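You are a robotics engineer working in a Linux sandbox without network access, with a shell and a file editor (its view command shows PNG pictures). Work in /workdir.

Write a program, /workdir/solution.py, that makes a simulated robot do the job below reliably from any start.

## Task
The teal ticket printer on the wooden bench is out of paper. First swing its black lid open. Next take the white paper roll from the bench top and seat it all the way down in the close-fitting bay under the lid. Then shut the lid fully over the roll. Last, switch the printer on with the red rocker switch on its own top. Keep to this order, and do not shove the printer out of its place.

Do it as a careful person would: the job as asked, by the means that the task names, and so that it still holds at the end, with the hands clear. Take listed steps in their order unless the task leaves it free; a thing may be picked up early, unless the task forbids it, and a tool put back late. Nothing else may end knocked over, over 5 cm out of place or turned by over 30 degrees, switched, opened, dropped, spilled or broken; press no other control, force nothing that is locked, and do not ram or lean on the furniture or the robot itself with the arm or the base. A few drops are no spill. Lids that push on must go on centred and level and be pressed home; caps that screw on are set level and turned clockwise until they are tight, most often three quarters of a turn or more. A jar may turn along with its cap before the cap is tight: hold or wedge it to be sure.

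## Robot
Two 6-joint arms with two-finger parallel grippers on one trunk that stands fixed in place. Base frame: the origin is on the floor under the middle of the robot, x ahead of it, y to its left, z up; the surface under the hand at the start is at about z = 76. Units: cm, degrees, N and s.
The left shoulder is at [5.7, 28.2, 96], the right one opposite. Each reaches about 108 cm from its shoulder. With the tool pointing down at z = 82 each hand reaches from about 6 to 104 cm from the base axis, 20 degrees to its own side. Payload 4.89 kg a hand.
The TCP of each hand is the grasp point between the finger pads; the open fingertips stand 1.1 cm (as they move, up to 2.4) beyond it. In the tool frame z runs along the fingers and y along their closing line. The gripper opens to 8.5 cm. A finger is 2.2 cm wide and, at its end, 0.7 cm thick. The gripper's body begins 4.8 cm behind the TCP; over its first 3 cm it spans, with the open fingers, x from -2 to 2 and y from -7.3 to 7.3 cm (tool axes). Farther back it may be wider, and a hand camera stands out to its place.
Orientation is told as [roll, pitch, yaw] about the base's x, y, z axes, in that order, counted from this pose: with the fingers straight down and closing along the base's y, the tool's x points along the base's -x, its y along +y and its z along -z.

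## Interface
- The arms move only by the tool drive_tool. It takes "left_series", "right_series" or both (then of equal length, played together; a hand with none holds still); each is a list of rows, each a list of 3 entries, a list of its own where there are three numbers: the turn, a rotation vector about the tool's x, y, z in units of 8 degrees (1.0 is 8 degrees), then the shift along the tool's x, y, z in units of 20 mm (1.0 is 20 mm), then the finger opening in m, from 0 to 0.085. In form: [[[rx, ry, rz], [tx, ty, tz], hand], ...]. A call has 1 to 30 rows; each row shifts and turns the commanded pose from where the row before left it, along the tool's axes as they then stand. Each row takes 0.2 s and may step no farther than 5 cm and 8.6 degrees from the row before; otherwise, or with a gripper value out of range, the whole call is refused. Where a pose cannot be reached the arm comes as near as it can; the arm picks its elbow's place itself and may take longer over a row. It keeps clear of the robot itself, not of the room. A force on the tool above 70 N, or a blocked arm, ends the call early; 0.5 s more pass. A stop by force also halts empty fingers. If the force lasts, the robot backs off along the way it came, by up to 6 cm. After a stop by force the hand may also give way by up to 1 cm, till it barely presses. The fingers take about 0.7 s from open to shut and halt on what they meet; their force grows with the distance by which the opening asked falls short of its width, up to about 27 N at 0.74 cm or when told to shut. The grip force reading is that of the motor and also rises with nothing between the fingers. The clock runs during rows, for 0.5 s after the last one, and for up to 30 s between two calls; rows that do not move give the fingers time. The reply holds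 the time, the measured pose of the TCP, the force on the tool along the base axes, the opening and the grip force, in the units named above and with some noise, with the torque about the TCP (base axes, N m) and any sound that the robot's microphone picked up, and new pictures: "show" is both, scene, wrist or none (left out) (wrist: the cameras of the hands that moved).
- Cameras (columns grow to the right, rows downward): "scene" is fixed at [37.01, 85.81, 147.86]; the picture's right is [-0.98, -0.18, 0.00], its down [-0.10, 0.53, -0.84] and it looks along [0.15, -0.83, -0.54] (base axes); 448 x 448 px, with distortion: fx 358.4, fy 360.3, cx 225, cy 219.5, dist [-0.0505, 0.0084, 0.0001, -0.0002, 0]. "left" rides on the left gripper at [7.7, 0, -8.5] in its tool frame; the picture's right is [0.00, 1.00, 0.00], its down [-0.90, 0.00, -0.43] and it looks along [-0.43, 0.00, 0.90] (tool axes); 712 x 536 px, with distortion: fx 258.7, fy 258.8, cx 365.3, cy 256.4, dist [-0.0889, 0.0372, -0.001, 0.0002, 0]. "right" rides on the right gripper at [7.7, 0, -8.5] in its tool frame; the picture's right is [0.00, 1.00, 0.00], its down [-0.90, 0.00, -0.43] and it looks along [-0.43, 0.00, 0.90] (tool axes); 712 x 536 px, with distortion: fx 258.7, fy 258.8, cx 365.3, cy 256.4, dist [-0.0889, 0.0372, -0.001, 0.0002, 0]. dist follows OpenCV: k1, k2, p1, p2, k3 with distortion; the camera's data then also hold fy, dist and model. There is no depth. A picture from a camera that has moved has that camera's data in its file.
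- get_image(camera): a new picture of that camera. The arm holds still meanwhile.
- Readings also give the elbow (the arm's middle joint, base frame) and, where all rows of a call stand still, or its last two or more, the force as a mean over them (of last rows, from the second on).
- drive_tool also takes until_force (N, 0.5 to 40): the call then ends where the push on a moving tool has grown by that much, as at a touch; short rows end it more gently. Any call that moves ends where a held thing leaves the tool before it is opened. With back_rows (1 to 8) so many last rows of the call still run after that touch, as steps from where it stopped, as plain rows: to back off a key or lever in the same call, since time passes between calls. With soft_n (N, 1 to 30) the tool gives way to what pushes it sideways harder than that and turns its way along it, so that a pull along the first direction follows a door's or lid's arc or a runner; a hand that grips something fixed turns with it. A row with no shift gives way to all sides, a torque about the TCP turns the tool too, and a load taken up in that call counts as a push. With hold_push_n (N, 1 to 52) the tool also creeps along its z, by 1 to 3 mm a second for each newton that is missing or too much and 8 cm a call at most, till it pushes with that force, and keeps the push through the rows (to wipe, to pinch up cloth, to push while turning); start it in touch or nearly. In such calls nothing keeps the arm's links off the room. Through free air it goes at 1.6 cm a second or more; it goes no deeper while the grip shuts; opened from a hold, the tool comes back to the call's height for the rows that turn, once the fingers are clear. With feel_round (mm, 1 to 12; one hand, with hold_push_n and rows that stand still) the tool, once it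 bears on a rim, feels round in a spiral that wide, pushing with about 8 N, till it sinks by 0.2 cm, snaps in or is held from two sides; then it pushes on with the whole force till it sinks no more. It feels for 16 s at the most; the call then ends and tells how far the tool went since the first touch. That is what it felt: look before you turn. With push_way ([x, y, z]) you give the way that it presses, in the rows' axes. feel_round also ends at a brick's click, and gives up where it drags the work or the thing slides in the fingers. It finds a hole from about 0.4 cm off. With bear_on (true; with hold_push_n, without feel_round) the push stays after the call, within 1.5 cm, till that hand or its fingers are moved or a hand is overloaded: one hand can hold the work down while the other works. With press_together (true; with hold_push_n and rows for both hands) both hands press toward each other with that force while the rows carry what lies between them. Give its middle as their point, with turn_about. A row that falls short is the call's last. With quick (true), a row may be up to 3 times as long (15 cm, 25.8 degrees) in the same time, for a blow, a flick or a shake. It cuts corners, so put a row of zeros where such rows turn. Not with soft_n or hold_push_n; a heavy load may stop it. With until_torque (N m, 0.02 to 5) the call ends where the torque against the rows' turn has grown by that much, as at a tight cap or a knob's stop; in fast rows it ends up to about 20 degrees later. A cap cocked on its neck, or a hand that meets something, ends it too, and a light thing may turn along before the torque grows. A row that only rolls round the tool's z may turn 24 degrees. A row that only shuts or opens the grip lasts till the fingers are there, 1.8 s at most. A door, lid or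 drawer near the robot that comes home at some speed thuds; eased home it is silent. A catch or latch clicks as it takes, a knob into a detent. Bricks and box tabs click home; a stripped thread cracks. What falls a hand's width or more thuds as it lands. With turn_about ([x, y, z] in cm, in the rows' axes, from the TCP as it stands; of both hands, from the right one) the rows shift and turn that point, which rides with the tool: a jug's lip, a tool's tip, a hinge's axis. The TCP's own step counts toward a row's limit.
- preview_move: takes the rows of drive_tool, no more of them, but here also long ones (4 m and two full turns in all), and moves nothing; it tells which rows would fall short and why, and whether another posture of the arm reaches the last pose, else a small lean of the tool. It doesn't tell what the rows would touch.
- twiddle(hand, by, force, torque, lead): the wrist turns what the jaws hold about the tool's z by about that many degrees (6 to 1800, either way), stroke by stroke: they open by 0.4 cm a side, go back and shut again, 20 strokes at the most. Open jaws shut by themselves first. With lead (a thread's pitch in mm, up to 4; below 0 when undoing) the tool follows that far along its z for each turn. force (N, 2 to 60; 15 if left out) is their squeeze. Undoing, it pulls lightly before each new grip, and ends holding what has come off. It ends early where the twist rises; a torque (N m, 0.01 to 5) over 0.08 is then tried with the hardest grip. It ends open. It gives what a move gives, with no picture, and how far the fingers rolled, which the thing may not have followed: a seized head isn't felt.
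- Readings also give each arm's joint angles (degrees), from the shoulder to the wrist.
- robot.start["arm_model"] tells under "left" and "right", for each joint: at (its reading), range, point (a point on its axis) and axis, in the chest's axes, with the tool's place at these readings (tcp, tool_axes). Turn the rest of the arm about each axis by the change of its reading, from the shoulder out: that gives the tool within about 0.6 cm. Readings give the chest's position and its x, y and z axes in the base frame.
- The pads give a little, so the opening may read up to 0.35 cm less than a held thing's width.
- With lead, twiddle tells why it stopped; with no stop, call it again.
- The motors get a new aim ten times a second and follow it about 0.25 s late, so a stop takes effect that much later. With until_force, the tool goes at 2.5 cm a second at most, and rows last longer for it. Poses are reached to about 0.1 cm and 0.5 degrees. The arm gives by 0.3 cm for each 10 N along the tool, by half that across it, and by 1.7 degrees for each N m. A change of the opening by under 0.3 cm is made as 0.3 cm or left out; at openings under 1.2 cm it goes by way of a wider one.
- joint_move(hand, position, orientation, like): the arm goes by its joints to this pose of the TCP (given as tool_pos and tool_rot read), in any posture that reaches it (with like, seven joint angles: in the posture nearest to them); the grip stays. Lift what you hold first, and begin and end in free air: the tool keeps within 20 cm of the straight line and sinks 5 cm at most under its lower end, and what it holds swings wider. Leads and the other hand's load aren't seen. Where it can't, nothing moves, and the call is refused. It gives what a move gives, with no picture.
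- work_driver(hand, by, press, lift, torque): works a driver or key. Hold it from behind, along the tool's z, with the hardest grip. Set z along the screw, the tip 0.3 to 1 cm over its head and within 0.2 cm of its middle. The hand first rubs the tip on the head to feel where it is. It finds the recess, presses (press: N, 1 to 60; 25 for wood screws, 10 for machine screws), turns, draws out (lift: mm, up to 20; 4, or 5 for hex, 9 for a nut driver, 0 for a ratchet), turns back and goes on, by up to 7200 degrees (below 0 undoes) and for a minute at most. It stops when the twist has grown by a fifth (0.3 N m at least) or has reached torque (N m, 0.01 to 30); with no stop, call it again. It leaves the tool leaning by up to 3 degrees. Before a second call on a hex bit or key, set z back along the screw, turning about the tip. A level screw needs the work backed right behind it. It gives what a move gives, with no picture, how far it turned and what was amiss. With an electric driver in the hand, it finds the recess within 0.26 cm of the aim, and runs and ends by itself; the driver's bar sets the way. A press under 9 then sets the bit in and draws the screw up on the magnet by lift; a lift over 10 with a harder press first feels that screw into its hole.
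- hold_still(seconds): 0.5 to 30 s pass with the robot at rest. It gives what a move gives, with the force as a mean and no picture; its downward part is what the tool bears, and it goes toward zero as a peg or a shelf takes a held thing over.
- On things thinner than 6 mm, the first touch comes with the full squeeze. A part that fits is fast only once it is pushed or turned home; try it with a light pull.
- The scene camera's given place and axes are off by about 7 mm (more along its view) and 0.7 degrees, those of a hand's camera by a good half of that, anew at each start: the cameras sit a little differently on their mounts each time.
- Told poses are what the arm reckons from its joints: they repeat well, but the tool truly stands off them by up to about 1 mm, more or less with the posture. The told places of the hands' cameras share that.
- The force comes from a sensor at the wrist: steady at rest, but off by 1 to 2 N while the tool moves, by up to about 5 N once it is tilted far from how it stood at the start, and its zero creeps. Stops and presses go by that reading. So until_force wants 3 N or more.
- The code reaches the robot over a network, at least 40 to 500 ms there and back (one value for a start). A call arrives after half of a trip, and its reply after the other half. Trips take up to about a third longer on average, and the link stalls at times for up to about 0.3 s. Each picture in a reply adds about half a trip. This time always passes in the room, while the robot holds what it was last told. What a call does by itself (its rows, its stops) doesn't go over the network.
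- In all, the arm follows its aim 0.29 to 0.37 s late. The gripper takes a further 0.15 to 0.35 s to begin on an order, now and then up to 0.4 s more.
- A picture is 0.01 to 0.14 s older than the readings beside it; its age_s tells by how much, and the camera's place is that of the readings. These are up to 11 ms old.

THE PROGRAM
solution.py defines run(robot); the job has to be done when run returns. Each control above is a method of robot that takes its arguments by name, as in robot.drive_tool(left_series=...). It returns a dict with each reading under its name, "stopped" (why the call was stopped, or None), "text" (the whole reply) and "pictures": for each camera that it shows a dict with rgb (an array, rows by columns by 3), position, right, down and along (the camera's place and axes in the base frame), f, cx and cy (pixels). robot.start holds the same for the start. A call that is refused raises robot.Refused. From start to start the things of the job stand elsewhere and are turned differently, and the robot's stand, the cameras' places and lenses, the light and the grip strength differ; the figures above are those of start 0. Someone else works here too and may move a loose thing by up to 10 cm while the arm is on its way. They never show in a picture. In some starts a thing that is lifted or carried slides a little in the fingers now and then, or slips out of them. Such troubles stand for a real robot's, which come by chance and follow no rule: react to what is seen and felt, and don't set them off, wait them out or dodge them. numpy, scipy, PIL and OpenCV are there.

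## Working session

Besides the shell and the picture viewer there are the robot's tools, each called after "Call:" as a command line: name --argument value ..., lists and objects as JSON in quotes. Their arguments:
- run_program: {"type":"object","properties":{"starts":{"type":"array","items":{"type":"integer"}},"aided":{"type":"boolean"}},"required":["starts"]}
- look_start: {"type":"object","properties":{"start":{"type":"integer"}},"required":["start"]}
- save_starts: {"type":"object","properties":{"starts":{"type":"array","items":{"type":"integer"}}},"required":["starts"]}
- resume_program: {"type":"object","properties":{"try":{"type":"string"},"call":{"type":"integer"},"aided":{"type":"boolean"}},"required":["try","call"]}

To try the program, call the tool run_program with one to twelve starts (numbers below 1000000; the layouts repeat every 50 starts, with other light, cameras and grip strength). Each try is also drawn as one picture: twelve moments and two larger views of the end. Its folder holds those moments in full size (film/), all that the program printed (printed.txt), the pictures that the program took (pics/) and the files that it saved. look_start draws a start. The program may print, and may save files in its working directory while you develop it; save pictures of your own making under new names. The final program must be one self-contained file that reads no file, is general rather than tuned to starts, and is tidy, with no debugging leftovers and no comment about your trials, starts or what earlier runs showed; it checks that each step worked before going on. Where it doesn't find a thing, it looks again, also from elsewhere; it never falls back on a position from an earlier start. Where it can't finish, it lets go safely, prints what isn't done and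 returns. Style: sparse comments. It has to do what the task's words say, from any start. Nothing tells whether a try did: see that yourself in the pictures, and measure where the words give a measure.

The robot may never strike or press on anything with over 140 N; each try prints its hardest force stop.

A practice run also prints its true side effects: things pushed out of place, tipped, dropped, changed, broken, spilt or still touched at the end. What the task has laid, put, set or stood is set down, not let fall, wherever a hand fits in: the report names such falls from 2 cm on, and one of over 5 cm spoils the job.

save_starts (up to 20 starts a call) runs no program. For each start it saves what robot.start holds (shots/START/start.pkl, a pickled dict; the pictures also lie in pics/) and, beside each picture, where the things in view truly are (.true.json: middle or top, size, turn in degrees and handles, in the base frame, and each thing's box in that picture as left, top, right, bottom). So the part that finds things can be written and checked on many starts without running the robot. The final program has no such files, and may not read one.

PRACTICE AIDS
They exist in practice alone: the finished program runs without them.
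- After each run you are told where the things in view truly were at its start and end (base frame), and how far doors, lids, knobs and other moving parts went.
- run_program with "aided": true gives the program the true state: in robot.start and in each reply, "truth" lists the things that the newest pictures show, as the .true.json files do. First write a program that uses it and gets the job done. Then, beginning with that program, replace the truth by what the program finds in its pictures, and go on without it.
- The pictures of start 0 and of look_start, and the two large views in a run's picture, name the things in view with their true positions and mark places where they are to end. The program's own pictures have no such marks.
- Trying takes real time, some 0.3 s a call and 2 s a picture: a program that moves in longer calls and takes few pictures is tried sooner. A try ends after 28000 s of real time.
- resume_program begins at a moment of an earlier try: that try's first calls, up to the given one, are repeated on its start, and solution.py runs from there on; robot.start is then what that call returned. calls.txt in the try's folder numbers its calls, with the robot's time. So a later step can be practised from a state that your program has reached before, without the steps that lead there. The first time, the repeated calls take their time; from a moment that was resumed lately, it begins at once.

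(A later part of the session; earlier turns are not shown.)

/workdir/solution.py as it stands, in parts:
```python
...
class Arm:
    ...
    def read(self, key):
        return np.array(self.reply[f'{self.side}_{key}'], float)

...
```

View /workdir/v/m.png

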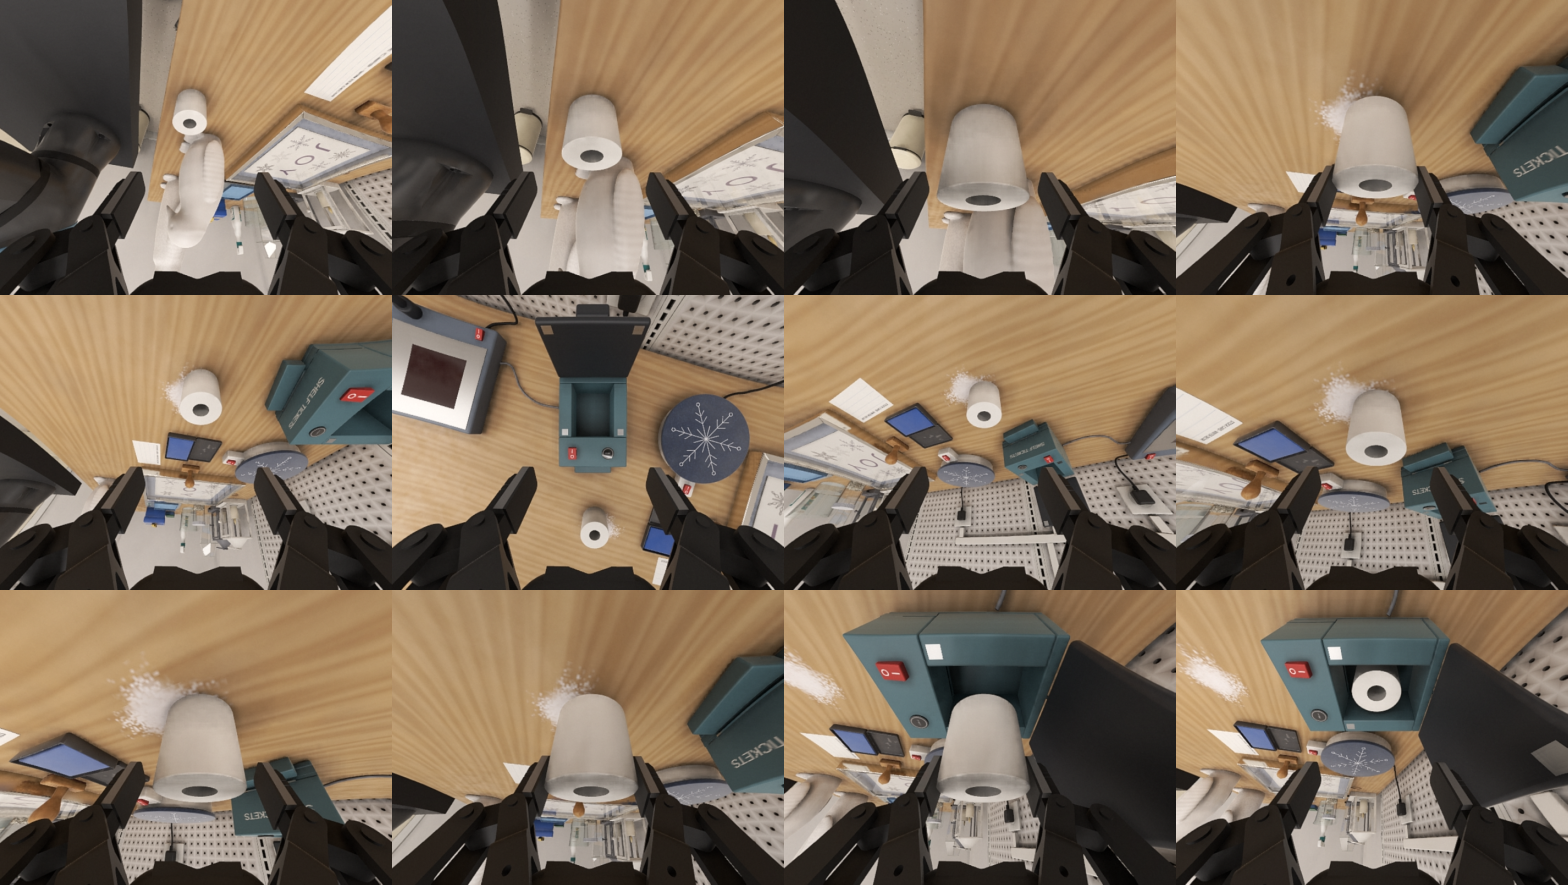

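```bash
cd /workdir && wc -l solution.py && grep -n -i -E "truth|open\(|imwrite|pickle|debug|\.save\(" solution.py | head; python -c "import ast;ast.parse(open('solution.py').read());print('ok')"; md5sum solution.py
```

```text
970 solution.py
ok
45b55f33da60b8a131aa5481dbc198d1  solution.py
```

Call:
run_program --starts '[40,41,42,43,44,45,46,47,48,49]'

```text
start 40: the program ran to its end; ended at 173 s after 125 calls; force stops 0; side effects: none; picture: runs/033_start40/film.png
truly, at the start (base frame, cm): printer lid middle [88.8, 9.6, 85.4], turned to -0.0 degrees (shut 0.0, open 100.0); ticket roll middle [27.2, -18.3, 79.4], turned -22.0 degrees; printer switch middle [79.0, 11.1, 85.0], turned to 9.0 degrees (shut 9.0, open -9.0); rubber stamp middle [67.0, -29.5, 79.9], turned 0.0 degrees; stock card middle [52.5, -25.0, 76.0], turned -87.0 degrees; ink pad middle [65.0, -18.0, 76.8], turned -90.0 degrees; turntable switch middle [76.9, -18.0, 78.8], turned to 9.0 degrees (shut 9.0, open -9.0); price checker middle [88.5, 49.7, 99.5], turned -90.0 degrees
truly, at the end (base frame, cm): printer lid middle [88.8, 9.6, 85.4], turned to -0.0 degrees (shut 0.0, open 100.0); ticket roll middle [88.1, 9.3, 80.6], turned -29.0 degrees; printer roll bay top [88.4, 9.5, 77.2], turned -74.0 degrees; printer switch middle [79.0, 11.1, 85.0], turned to -9.0 degrees (shut 9.0, open -9.0); print key middle [80.9, 4.3, 84.9], slid to -0.0 (shut 0.0, open 0.2); ticket printer middle [84.6, 8.5, 80.4], turned -74.0 degrees; ticket printer plug middle [108.8, 8.5, 90.0], turned -90.0 degrees; ticket printer cord middle [102.4, 8.0, 80.9]; data cable middle [90.4, 27.3, 76.5]; turntable switch middle [76.9, -18.0, 78.8], turned to 9.0 degrees (shut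 9.0, open -9.0); turntable plate middle [90.0, -18.0, 80.0], turned to -0.0 degrees (shut 0.0, open 360.0); display turntable middle [87.5, -18.0, 77.7], turned -90.0 degrees; ink pad middle [65.0, -18.0, 76.8], turned -90.0 degrees; price checker plug middle [108.8, 36.0, 90.0], turned -90.0 degrees; price checker switch middle [99.2, 40.5, 80.7], turned to 9.0 degrees (shut 9.0, open -9.0)
truly, parts that move: printer lid turns from 0 (shut) to 100 (open) degrees: -0 at the start, -0 to 98.6 on the way, -0 at the end; printer switch turns from 9 (shut) to -9 (open) degrees: 9 at the start, -9 to 9 on the way, -9 at the end; turntable switch turns from 9 (shut) to -9 (open) degrees: 9 at the start, 9 to 9 on the way, 9 at the end; print key slides from 0 (shut) to 2 (open) mm: -0 at the start, -0 to -0 on the way, -0 at the end; turntable plate turns from 0 (shut) to 360 (open) degrees: -0 at the start, -0 to -0 on the way, -0 at the end; price checker switch turns from 9 (shut) to -9 (open) degrees: 9 at the start, 9 to 9 on the way, 9 at the end; left cupboard door turns from 0 (shut) to 100 (open) degrees: 0 at the start, 0 to 0 on the way, 0 at the end
The roll is seated, the lid shut and the printer on.

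start 41: the program ran to its end; ended at 190 s after 126 calls; force stops 0; side effects: none; picture: runs/033_start41/film.png
truly, at the start (base frame, cm): printer lid middle [93.8, 9.6, 85.4], turned to -0.0 degrees (shut 0.0, open 100.0); ticket roll middle [44.7, -34.6, 79.4], turned -123.0 degrees; printer switch middle [84.0, 11.1, 85.0], turned to 9.0 degrees (shut 9.0, open -9.0)
truly, at the end (base frame, cm): printer lid middle [93.9, 9.7, 85.4], turned to -0.0 degrees (shut 0.0, open 100.0); ticket roll middle [93.3, 9.4, 80.6], turned -137.0 degrees; printer switch middle [84.1, 11.1, 85.0], turned to -9.0 degrees (shut 9.0, open -9.0); print key middle [86.0, 4.4, 84.9], slid to -0.0 (shut 0.0, open 0.2); ticket printer middle [89.7, 8.5, 80.4], turned -75.0 degrees; ticket printer plug middle [113.8, 8.5, 90.0], turned -90.0 degrees; ticket printer cord middle [107.5, 8.0, 80.8]; data cable middle [95.4, 27.3, 76.5]; turntable switch middle [81.9, -18.0, 78.8], turned to 9.0 degrees (shut 9.0, open -9.0); turntable plate middle [95.0, -18.0, 80.0], turned to -0.0 degrees (shut 0.0, open 360.0); display turntable middle [92.5, -18.0, 77.7], turned -90.0 degrees; ink pad middle [70.0, -18.0, 76.8], turned -90.0 degrees; price checker plug middle [113.8, 36.0, 90.0], turned -90.0 degrees; price checker switch middle [104.2, 40.5, 80.7], turned to 9.0 degrees (shut 9.0, open -9.0)
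truly, parts that move: printer lid turns from 0 (shut) to 100 (open) degrees: -0 at the start, -0 to 100 on the way, -0 at the end; printer switch turns from 9 (shut) to -9 (open) degrees: 9 at the start, -9 to 9 on the way, -9 at the end; print key slides from 0 (shut) to 2 (open) mm: -0 at the start, -0 to -0 on the way, -0 at the end; turntable switch turns from 9 (shut) to -9 (open) degrees: 9 at the start, 9 to 9 on the way, 9 at the end; turntable plate turns from 0 (shut) to 360 (open) degrees: -0 at the start, -0 to -0 on the way, -0 at the end; price checker switch turns from 9 (shut) to -9 (open) degrees: 9 at the start, 9 to 9 on the way, 9 at the end
The roll is seated, the lid shut and the printer on.

start 42: the program ran to its end; ended at 179 s after 126 calls; force stops 0; side effects: none; picture: runs/033_start42/film.png
truly, at the start (base frame, cm): printer lid middle [93.8, 14.6, 85.4], turned to -0.0 degrees (shut 0.0, open 100.0); ticket roll middle [35.0, -32.8, 79.4], turned -25.0 degrees; printer switch middle [84.0, 16.1, 85.0], turned to 9.0 degrees (shut 9.0, open -9.0); stock card middle [57.5, -20.0, 76.0], turned -87.0 degrees; ink pad middle [70.0, -13.0, 76.8], turned -90.0 degrees; rubber stamp middle [72.0, -24.5, 79.9], turned 0.0 degrees
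truly, at the end (base frame, cm): printer lid middle [94.0, 14.7, 85.4], turned to -0.0 degrees (shut 0.0, open 100.0); ticket roll middle [93.3, 14.5, 80.6], turned -31.0 degrees; printer switch middle [84.2, 16.2, 85.0], turned to -9.0 degrees (shut 9.0, open -9.0); print key middle [86.1, 9.4, 84.9], slid to -0.0 (shut 0.0, open 0.2); ticket printer middle [89.8, 13.6, 80.4], turned -75.0 degrees; ticket printer plug middle [113.8, 13.5, 90.0], turned -90.0 degrees; ticket printer cord middle [107.6, 13.1, 80.8]; data cable middle [95.4, 32.4, 76.5]; turntable switch middle [81.9, -13.0, 78.8], turned to 9.0 degrees (shut 9.0, open -9.0); turntable plate middle [95.0, -13.0, 80.0], turned to -0.0 degrees (shut 0.0, open 360.0); display turntable middle [92.5, -13.0, 77.7], turned -90.0 degrees; ink pad middle [70.0, -13.0, 76.8], turned -90.0 degrees; price checker plug middle [113.8, 41.0, 90.0], turned -90.0 degrees; price checker switch middle [104.2, 45.5, 80.7], turned to 9.0 degrees (shut 9.0, open -9.0)
truly, parts that move: printer lid turns from 0 (shut) to 100 (open) degrees: -0 at the start, -0 to 100 on the way, -0 at the end; printer switch turns from 9 (shut) to -9 (open) degrees: 9 at the start, -9 to 9 on the way, -9 at the end; print key slides from 0 (shut) to 2 (open) mm: -0 at the start, -0 to -0 on the way, -0 at the end; turntable switch turns from 9 (shut) to -9 (open) degrees: 9 at the start, 9 to 9 on the way, 9 at the end; turntable plate turns from 0 (shut) to 360 (open) degrees: -0 at the start, -0 to -0 on the way, -0 at the end; price checker switch turns from 9 (shut) to -9 (open) degrees: 9 at the start, 9 to 9 on the way, 9 at the end
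The roll is seated, the lid shut and the printer on.

start 43: the program ran to its end; ended at 194 s after 127 calls; force stops 0; side effects: none; picture: runs/033_start43/film.png
truly, at the start (base frame, cm): printer lid middle [88.8, 14.6, 85.4], turned to -0.0 degrees (shut 0.0, open 100.0); ticket roll middle [43.5, -14.3, 79.4], turned 97.0 degrees; printer switch middle [79.0, 16.1, 85.0], turned to 9.0 degrees (shut 9.0, open -9.0); stock card middle [52.5, -20.0, 76.0], turned -87.0 degrees; rubber stamp middle [67.0, -24.5, 79.9], turned 0.0 degrees; ink pad middle [65.0, -13.0, 76.8], turned -90.0 degrees
truly, at the end (base frame, cm): printer lid middle [88.8, 14.6, 85.4], turned to -0.0 degrees (shut 0.0, open 100.0); ticket roll middle [88.0, 14.3, 80.6], turned 80.0 degrees; printer switch middle [79.1, 16.1, 85.0], turned to -9.0 degrees (shut 9.0, open -9.0); print key middle [80.9, 9.3, 84.9], slid to -0.0 (shut 0.0, open 0.2); ticket printer middle [84.6, 13.5, 80.4], turned -75.0 degrees; ticket printer plug middle [108.8, 13.5, 90.0], turned -90.0 degrees; ticket printer cord middle [102.4, 13.0, 80.9]; data cable middle [90.4, 32.3, 76.5]; turntable switch middle [76.9, -13.0, 78.8], turned to 9.0 degrees (shut 9.0, open -9.0); turntable plate middle [90.0, -13.0, 80.0], turned to -0.0 degrees (shut 0.0, open 360.0); display turntable middle [87.5, -13.0, 77.7], turned -90.0 degrees; ink pad middle [65.0, -13.0, 76.8], turned -90.0 degrees; price checker plug middle [108.8, 41.0, 90.0], turned -90.0 degrees; price checker switch middle [99.2, 45.5, 80.7], turned to 9.0 degrees (shut 9.0, open -9.0)
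truly, parts that move: printer lid turns from 0 (shut) to 100 (open) degrees: -0 at the start, -0 to 98.9 on the way, -0 at the end; printer switch turns from 9 (shut) to -9 (open) degrees: 9 at the start, -9 to 9 on the way, -9 at the end; print key slides from 0 (shut) to 2 (open) mm: -0 at the start, -0 to -0 on the way, -0 at the end; turntable switch turns from 9 (shut) to -9 (open) degrees: 9 at the start, 9 to 9 on the way, 9 at the end; turntable plate turns from 0 (shut) to 360 (open) degrees: -0 at the start, -0 to -0 on the way, -0 at the end; price checker switch turns from 9 (shut) to -9 (open) degrees: 9 at the start, 9 to 9 on the way, 9 at the end
The roll is seated, the lid shut and the printer on.

start 44: the program ran to its end; ended at 175 s after 126 calls; force stops 0; side effects: none; picture: runs/033_start44/film.png
truly, at the start (base frame, cm): printer lid middle [88.8, 14.6, 85.4], turned to -0.0 degrees (shut 0.0, open 100.0); ticket roll middle [42.1, -16.1, 79.4], turned -76.0 degrees; printer switch middle [79.0, 16.1, 85.0], turned to 9.0 degrees (shut 9.0, open -9.0); rubber stamp middle [67.0, -24.5, 79.9], turned 0.0 degrees; stock card middle [52.5, -20.0, 76.0], turned -87.0 degrees; ink pad middle [65.0, -13.0, 76.8], turned -90.0 degrees; turntable switch middle [76.9, -13.0, 78.8], turned to 9.0 degrees (shut 9.0, open -9.0)
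truly, at the end (base frame, cm): printer lid middle [88.8, 14.6, 85.4], turned to -0.0 degrees (shut 0.0, open 100.0); ticket roll middle [88.1, 14.5, 80.6], turned -92.0 degrees; printer switch middle [79.1, 16.1, 85.0], turned to -9.0 degrees (shut 9.0, open -9.0); print key middle [80.9, 9.3, 84.9], slid to -0.0 (shut 0.0, open 0.2); ticket printer middle [84.7, 13.5, 80.4], turned -75.0 degrees; ticket printer plug middle [108.8, 13.5, 90.0], turned -90.0 degrees; ticket printer cord middle [102.4, 13.0, 80.9]; data cable middle [90.4, 32.3, 76.5]; turntable switch middle [76.9, -13.0, 78.8], turned to 9.0 degrees (shut 9.0, open -9.0); turntable plate middle [90.0, -13.0, 80.0], turned to -0.0 degrees (shut 0.0, open 360.0); display turntable middle [87.5, -13.0, 77.7], turned -90.0 degrees; ink pad middle [65.0, -13.0, 76.8], turned -90.0 degrees; price checker plug middle [108.8, 41.0, 90.0], turned -90.0 degrees; price checker switch middle [99.2, 45.5, 80.7], turned to 9.0 degrees (shut 9.0, open -9.0)
truly, parts that move: printer lid turns from 0 (shut) to 100 (open) degrees: -0 at the start, -0 to 99.7 on the way, -0 at the end; printer switch turns from 9 (shut) to -9 (open) degrees: 9 at the start, -9 to 9 on the way, -9 at the end; turntable switch turns from 9 (shut) to -9 (open) degrees: 9 at the start, 9 to 9 on the way, 9 at the end; print key slides from 0 (shut) to 2 (open) mm: -0 at the start, -0 to -0 on the way, -0 at the end; turntable plate turns from 0 (shut) to 360 (open) degrees: -0 at the start, -0 to -0 on the way, -0 at the end; price checker switch turns from 9 (shut) to -9 (open) degrees: 9 at the start, 9 to 9 on the way, 9 at the end
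The roll is seated, the lid shut and the printer on.

start 45: the program ran to its end; ended at 188 s after 126 calls; force stops 0; side effects: none; picture: runs/033_start45/film.png
truly, at the start (base frame, cm): printer lid middle [88.8, 14.6, 85.4], turned to -0.0 degrees (shut 0.0, open 100.0); ticket roll middle [42.2, -11.6, 79.4], turned -30.0 degrees; printer switch middle [79.0, 16.1, 85.0], turned to 9.0 degrees (shut 9.0, open -9.0); rubber stamp middle [67.0, -24.5, 79.9], turned 0.0 degrees; stock card middle [52.5, -20.0, 76.0], turned -87.0 degrees; ink pad middle [65.0, -13.0, 76.8], turned -90.0 degrees
truly, at the end (base frame, cm): printer lid middle [88.9, 14.5, 85.4], turned to -0.0 degrees (shut 0.0, open 100.0); ticket roll middle [88.1, 14.3, 80.6], turned -48.0 degrees; printer switch middle [79.2, 16.1, 85.0], turned to -9.0 degrees (shut 9.0, open -9.0); print key middle [80.9, 9.3, 84.9], slid to -0.0 (shut 0.0, open 0.2); ticket printer middle [84.7, 13.4, 80.4], turned -75.0 degrees; ticket printer plug middle [108.8, 13.5, 90.0], turned -90.0 degrees; ticket printer cord middle [102.5, 12.9, 80.8]; data cable middle [90.5, 32.2, 76.5]; turntable switch middle [76.9, -13.0, 78.8], turned to 9.0 degrees (shut 9.0, open -9.0); turntable plate middle [90.0, -13.0, 80.0], turned to -0.0 degrees (shut 0.0, open 360.0); display turntable middle [87.5, -13.0, 77.7], turned -90.0 degrees; ink pad middle [65.0, -13.0, 76.8], turned -90.0 degrees; price checker plug middle [108.8, 41.0, 90.0], turned -90.0 degrees; price checker switch middle [99.2, 45.5, 80.7], turned to 9.0 degrees (shut 9.0, open -9.0)
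truly, parts that move: printer lid turns from 0 (shut) to 100 (open) degrees: -0 at the start, -0 to 99 on the way, -0 at the end; printer switch turns from 9 (shut) to -9 (open) degrees: 9 at the start, -9 to 9 on the way, -9 at the end; print key slides from 0 (shut) to 2 (open) mm: -0 at the start, -0 to -0 on the way, -0 at the end; turntable switch turns from 9 (shut) to -9 (open) degrees: 9 at the start, 9 to 9 on the way, 9 at the end; turntable plate turns from 0 (shut) to 360 (open) degrees: -0 at the start, -0 to -0 on the way, -0 at the end; price checker switch turns from 9 (shut) to -9 (open) degrees: 9 at the start, 9 to 9 on the way, 9 at the end
The roll is seated, the lid shut and the printer on.

start 46: the program ran to its end; ended at 180 s after 126 calls; force stops 0; side effects: none; picture: runs/033_start46/film.png
truly, at the start (base frame, cm): printer lid middle [88.8, 14.6, 85.4], turned to -0.0 degrees (shut 0.0, open 100.0); ticket roll middle [24.9, -25.0, 79.4], turned 2.0 degrees; printer switch middle [79.0, 16.1, 85.0], turned to 9.0 degrees (shut 9.0, open -9.0); stock card middle [52.5, -20.0, 76.0], turned -87.0 degrees; rubber stamp middle [67.0, -24.5, 79.9], turned 0.0 degrees; print key middle [80.9, 9.4, 84.9], slid to -0.0 (shut 0.0, open 0.2); ink pad middle [65.0, -13.0, 76.8], turned -90.0 degrees
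truly, at the end (base frame, cm): printer lid middle [88.9, 14.6, 85.4], turned to -0.0 degrees (shut 0.0, open 100.0); ticket roll middle [88.1, 14.3, 80.6], turned 2.0 degrees; printer switch middle [79.1, 16.1, 85.0], turned to -9.0 degrees (shut 9.0, open -9.0); print key middle [80.9, 9.4, 84.9], slid to -0.0 (shut 0.0, open 0.2); ticket printer middle [84.7, 13.5, 80.4], turned -75.0 degrees; ticket printer plug middle [108.8, 13.5, 90.0], turned -90.0 degrees; ticket printer cord middle [102.5, 13.0, 80.8]; data cable middle [90.4, 32.3, 76.5]; turntable switch middle [76.9, -13.0, 78.8], turned to 9.0 degrees (shut 9.0, open -9.0); turntable plate middle [90.0, -13.0, 80.0], turned to -0.0 degrees (shut 0.0, open 360.0); display turntable middle [87.5, -13.0, 77.7], turned -90.0 degrees; ink pad middle [65.0, -13.0, 76.8], turned -90.0 degrees; price checker plug middle [108.8, 41.0, 90.0], turned -90.0 degrees; price checker switch middle [99.2, 45.5, 80.7], turned to 9.0 degrees (shut 9.0, open -9.0)
truly, parts that move: printer lid turns from 0 (shut) to 100 (open) degrees: -0 at the start, -0 to 100 on the way, -0 at the end; printer switch turns from 9 (shut) to -9 (open) degrees: 9 at the start, -9 to 9 on the way, -9 at the end; print key slides from 0 (shut) to 2 (open) mm: -0 at the start, -0 to -0 on the way, -0 at the end; turntable switch turns from 9 (shut) to -9 (open) degrees: 9 at the start, 9 to 9 on the way, 9 at the end; turntable plate turns from 0 (shut) to 360 (open) degrees: -0 at the start, -0 to -0 on the way, -0 at the end; price checker switch turns from 9 (shut) to -9 (open) degrees: 9 at the start, 9 to 9 on the way, 9 at the end; right cupboard door turns from 0 (shut) to 100 (open) degrees: 0 at the start, 0 to 0 on the way, 0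 at the end; left cupboard door turns from 0 (shut) to 100 (open) degrees: 0 at the start, 0 to 0 on the way, 0 at the end
The roll is seated, the lid shut and the printer on.

start 47: the program ran to its end; ended at 219 s after 127 calls; force stops 0; side effects: none; picture: runs/033_start47/film.png
truly, at the start (base frame, cm): printer lid middle [88.8, 19.6, 85.4], turned to -0.0 degrees (shut 0.0, open 100.0); ticket roll middle [32.9, -1.5, 79.4], turned -109.0 degrees; printer switch middle [79.0, 21.1, 85.0], turned to 9.0 degrees (shut 9.0, open -9.0); price checker middle [88.5, 59.7, 99.5], turned -90.0 degrees
truly, at the end (base frame, cm): printer lid middle [88.8, 19.6, 85.4], turned to -0.0 degrees (shut 0.0, open 100.0); ticket roll middle [88.0, 19.2, 80.6], turned -125.0 degrees; printer switch middle [79.1, 21.1, 85.0], turned to -9.0 degrees (shut 9.0, open -9.0); print key middle [80.9, 14.4, 84.9], slid to -0.0 (shut 0.0, open 0.2); ticket printer middle [84.7, 18.5, 80.4], turned -75.0 degrees; ticket printer plug middle [108.8, 18.5, 90.0], turned -90.0 degrees; ticket printer cord middle [102.4, 18.0, 80.9]; data cable middle [90.4, 37.3, 76.5]; turntable switch middle [76.9, -8.0, 78.8], turned to 9.0 degrees (shut 9.0, open -9.0); turntable plate middle [90.0, -8.0, 80.0], turned to -0.0 degrees (shut 0.0, open 360.0); display turntable middle [87.5, -8.0, 77.7], turned -90.0 degrees; ink pad middle [65.0, -8.0, 76.8], turned -90.0 degrees; price checker plug middle [108.8, 46.0, 90.0], turned -90.0 degrees; price checker switch middle [99.2, 50.5, 80.7], turned to 9.0 degrees (shut 9.0, open -9.0)
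truly, parts that move: printer lid turns from 0 (shut) to 100 (open) degrees: -0 at the start, -0 to 100 on the way, -0 at the end; printer switch turns from 9 (shut) to -9 (open) degrees: 9 at the start, -9 to 9 on the way, -9 at the end; print key slides from 0 (shut) to 2 (open) mm: -0 at the start, -0 to -0 on the way, -0 at the end; turntable switch turns from 9 (shut) to -9 (open) degrees: 9 at the start, 9 to 9 on the way, 9 at the end; turntable plate turns from 0 (shut) to 360 (open) degrees: -0 at the start, -0 to -0 on the way, -0 at the end; price checker switch turns from 9 (shut) to -9 (open) degrees: 9 at the start, 9 to 9 on the way, 9 at the end; top right bench drawer slides from 0 (shut) to 420 (open) mm: 0 at the start, 0 to 0 on the way, 0 at the end
The roll is seated, the lid shut and the printer on.

start 48: the program ran to its end; ended at 219 s after 125 calls; force stops 0; side effects: none; picture: runs/033_start48/film.png
truly, at the start (base frame, cm): printer lid middle [88.8, 9.6, 85.4], turned to -0.0 degrees (shut 0.0, open 100.0); ticket roll middle [27.0, -16.3, 79.4], turned -81.0 degrees; printer switch middle [79.0, 11.1, 85.0], turned to 9.0 degrees (shut 9.0, open -9.0); stock card middle [52.5, -25.0, 76.0], turned -87.0 degrees; rubber stamp middle [67.0, -29.5, 79.9], turned 0.0 degrees; ink pad middle [65.0, -18.0, 76.8], turned -90.0 degrees
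truly, at the end (base frame, cm): printer lid middle [88.9, 9.6, 85.4], turned to -0.0 degrees (shut 0.0, open 100.0); ticket roll middle [88.2, 9.4, 80.6], turned -85.0 degrees; printer switch middle [79.2, 11.1, 85.0], turned to -9.0 degrees (shut 9.0, open -9.0); print key middle [81.0, 4.4, 84.9], slid to -0.0 (shut 0.0, open 0.2); ticket printer middle [84.7, 8.5, 80.4], turned -75.0 degrees; ticket printer plug middle [108.8, 8.5, 90.0], turned -90.0 degrees; ticket printer cord middle [102.5, 8.0, 80.8]; data cable middle [90.5, 27.3, 76.5]; turntable switch middle [76.9, -18.0, 78.8], turned to 9.0 degrees (shut 9.0, open -9.0); turntable plate middle [90.0, -18.0, 80.0], turned to -0.0 degrees (shut 0.0, open 360.0); display turntable middle [87.5, -18.0, 77.7], turned -90.0 degrees; ink pad middle [65.0, -18.0, 76.8], turned -90.0 degrees; price checker plug middle [108.8, 36.0, 90.0], turned -90.0 degrees; price checker switch middle [99.2, 40.5, 80.7], turned to 9.0 degrees (shut 9.0, open -9.0)
truly, parts that move: printer lid turns from 0 (shut) to 100 (open) degrees: -0 at the start, -0 to 100 on the way, -0 at the end; printer switch turns from 9 (shut) to -9 (open) degrees: 9 at the start, -9 to 9 on the way, -9 at the end; print key slides from 0 (shut) to 2 (open) mm: -0 at the start, -0 to -0 on the way, -0 at the end; turntable switch turns from 9 (shut) to -9 (open) degrees: 9 at the start, 9 to 9 on the way, 9 at the end; turntable plate turns from 0 (shut) to 360 (open) degrees: -0 at the start, -0 to -0 on the way, -0 at the end; price checker switch turns from 9 (shut) to -9 (open) degrees: 9 at the start, 9 to 9 on the way, 9 at the end; left cupboard door turns from 0 (shut) to 100 (open) degrees: 0 at the start, 0 to 0 on the way, 0 at the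 end
The roll is seated, the lid shut and the printer on.

start 49: the program ran to its end; ended at 184 s after 127 calls; force stops 0; side effects: none; picture: runs/033_start49/film.png
truly, at the start (base frame, cm): printer lid middle [88.8, 19.6, 85.4], turned to -0.0 degrees (shut 0.0, open 100.0); ticket roll middle [40.9, -22.7, 79.4], turned 130.0 degrees; printer switch middle [79.0, 21.1, 85.0], turned to 9.0 degrees (shut 9.0, open -9.0); stock card middle [52.5, -15.0, 76.0], turned -87.0 degrees; ink pad middle [65.0, -8.0, 76.8], turned -90.0 degrees; rubber stamp middle [67.0, -19.5, 79.9], turned 0.0 degrees
truly, at the end (base frame, cm): printer lid middle [88.8, 19.7, 85.4], turned to -0.0 degrees (shut 0.0, open 100.0); ticket roll middle [88.0, 19.6, 80.6], turned 117.0 degrees; printer switch middle [79.1, 21.1, 85.0], turned to -9.0 degrees (shut 9.0, open -9.0); print key middle [81.0, 14.4, 84.9], slid to -0.0 (shut 0.0, open 0.2); ticket printer middle [84.7, 18.5, 80.4], turned -75.0 degrees; ticket printer plug middle [108.8, 18.5, 90.0], turned -90.0 degrees; ticket printer cord middle [102.5, 18.0, 80.8]; data cable middle [90.4, 37.3, 76.5]; turntable switch middle [76.9, -8.0, 78.8], turned to 9.0 degrees (shut 9.0, open -9.0); turntable plate middle [90.0, -8.0, 80.0], turned to -0.0 degrees (shut 0.0, open 360.0); display turntable middle [87.5, -8.0, 77.7], turned -90.0 degrees; ink pad middle [65.0, -8.0, 76.8], turned -90.0 degrees; price checker plug middle [108.8, 46.0, 90.0], turned -90.0 degrees; price checker switch middle [99.2, 50.5, 80.7], turned to 9.0 degrees (shut 9.0, open -9.0)
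truly, parts that move: printer lid turns from 0 (shut) to 100 (open) degrees: -0 at the start, -0 to 100 on the way, -0 at the end; printer switch turns from 9 (shut) to -9 (open) degrees: 9 at the start, -9 to 9 on the way, -9 at the end; print key slides from 0 (shut) to 2 (open) mm: -0 at the start, -0 to -0 on the way, -0 at the end; turntable switch turns from 9 (shut) to -9 (open) degrees: 9 at the start, 9 to 9 on the way, 9 at the end; turntable plate turns from 0 (shut) to 360 (open) degrees: -0 at the start, -0 to -0 on the way, -0 at the end; price checker switch turns from 9 (shut) to -9 (open) degrees: 9 at the start, 9 to 9 on the way, 9 at the end
The roll is seated, the lid shut and the printer on.
```

View /workdir/runs/033_start47/film.png

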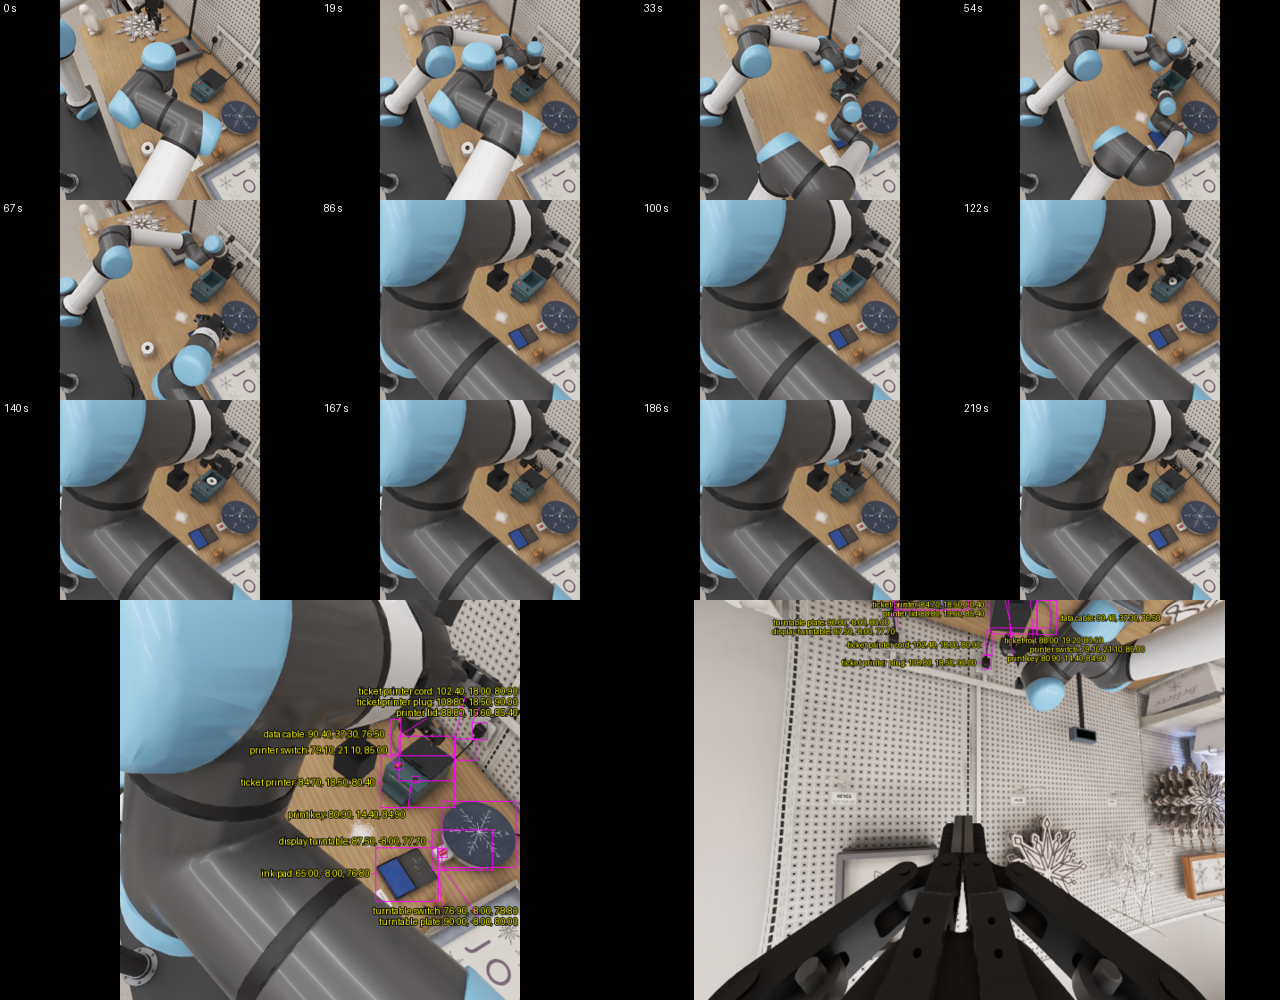

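View /workdir/runs/033_start40/film.png

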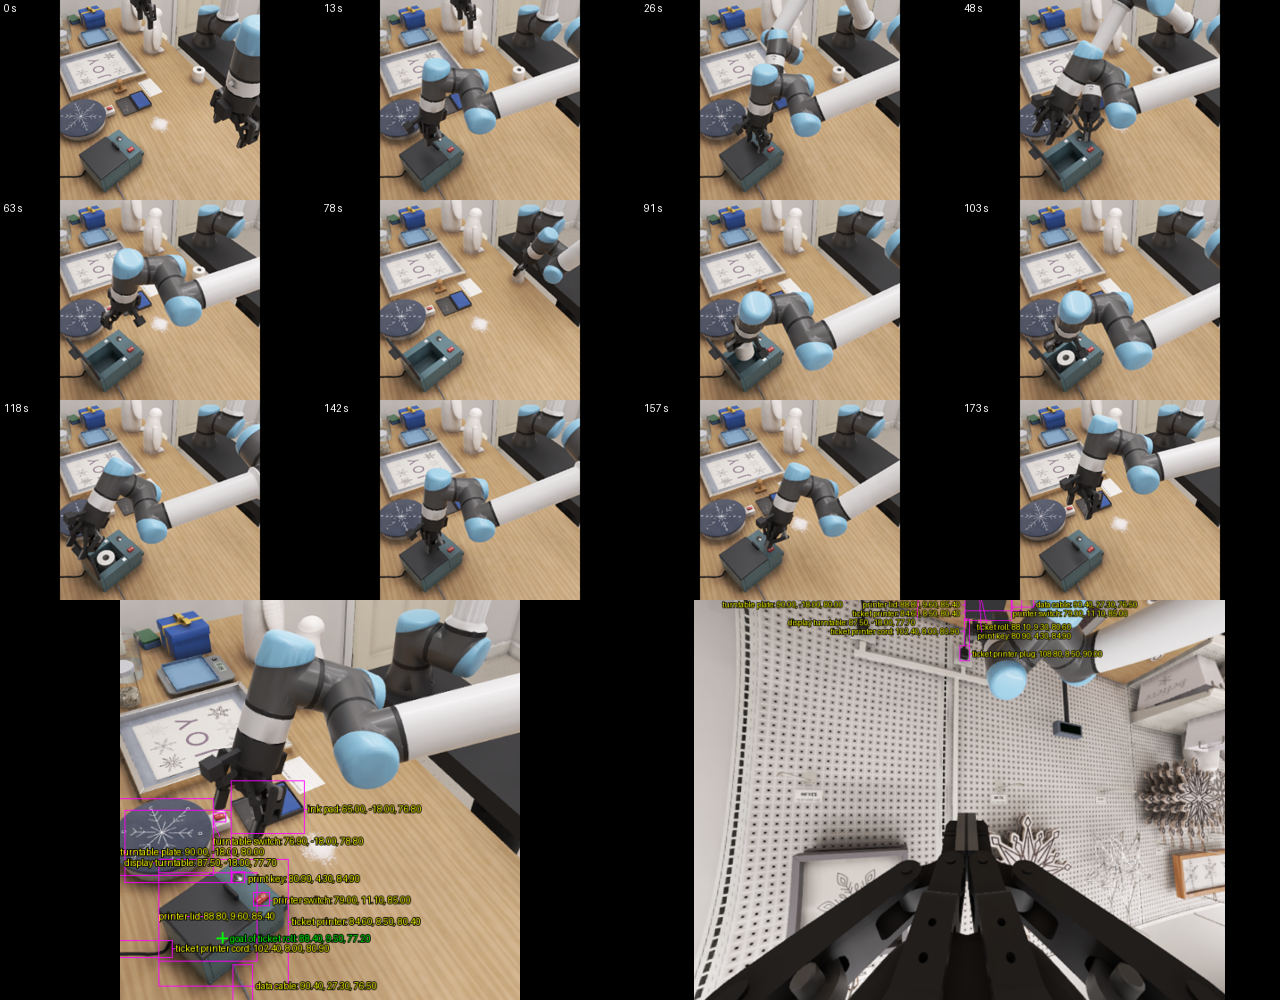

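```bash
cd /workdir && for s in 40 41 42 43 44 45 46 47 48 49; do echo "== $s: $(cat runs/033_start$s/printed.txt | tr '\n' '|')"; done; md5sum solution.py; ls runs/033_start47; head -c 1500 runs/033_start47/calls.txt
```

```text
== 40: The roll is seated, the lid shut and the printer on.|
== 41: The roll is seated, the lid shut and the printer on.|
== 42: The roll is seated, the lid shut and the printer on.|
== 43: The roll is seated, the lid shut and the printer on.|
== 44: The roll is seated, the lid shut and the printer on.|
== 45: The roll is seated, the lid shut and the printer on.|
== 46: The roll is seated, the lid shut and the printer on.|
== 47: The roll is seated, the lid shut and the printer on.|
== 48: The roll is seated, the lid shut and the printer on.|
== 49: The roll is seated, the lid shut and the printer on.|
45b55f33da60b8a131aa5481dbc198d1  solution.py
calls.txt
film
film.png
pics
printed.txt
solution.py
1 0.3 s preview_move
2 0.6 s preview_move
3 4.2 s drive_tool
4 4.7 s get_image
5 5.3 s preview_move
6 9.1 s drive_tool
7 9.4 s get_image
8 10.0 s preview_move
9 14.0 s drive_tool
10 14.4 s get_image
11 15.2 s preview_move
12 17.2 s drive_tool
13 17.6 s preview_move
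14 19.3 s drive_tool
15 21.6 s drive_tool
16 23.1 s drive_tool
17 23.7 s preview_move
18 25.5 s drive_tool
19 27.6 s drive_tool
20 28.1 s preview_move
21 33.3 s drive_tool
22 33.7 s preview_move
23 36.3 s drive_tool
24 38.5 s drive_tool
25 40.6 s drive_tool
26 43.0 s drive_tool
27 44.2 s drive_tool
28 45.4 s drive_tool
29 46.5 s drive_tool
30 47.7 s drive_tool
31 54.3 s drive_tool
32 57.8 s drive_tool
33 58.2 s preview_move
34 60.6 s drive_tool
35 62.2 s drive_tool
36 62.6 s preview_move
37 66.5 s drive_tool
38 67.0 s preview_move
39 70.0 s drive_tool
40 70.4 s get_image
41 71.1 s preview_move
42 74.5 s drive_tool
43 74.9 s preview_move
44 78.9 s drive_tool
45 79.4 s preview_move
46 79.8 s preview_move
47 80.2 s preview_move
48 80.6 s preview_move
49 81.0 s preview_move
50 81.4 s preview_move
51 81.8 s preview_move
52 82.1 s preview_move
53 86.3 s drive_tool
54 86.7 s get_image
55 92.9 s drive_tool
56 93.3 s get_image
57 96.9 s drive_tool
58 97.3 s get_image
59 99.9 s drive_tool
60 100.3 s preview_move
61 102.5 s drive_tool
62 102.9 s preview_move
63 106.8 s drive_tool
64 107.2 s get_image
65 107.9 s preview_move
66 112.6 s drive_tool
67 113.0 s get_image
68 113.7 s preview_move
69 115.3 s drive_tool
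70 122.1 s dri
```

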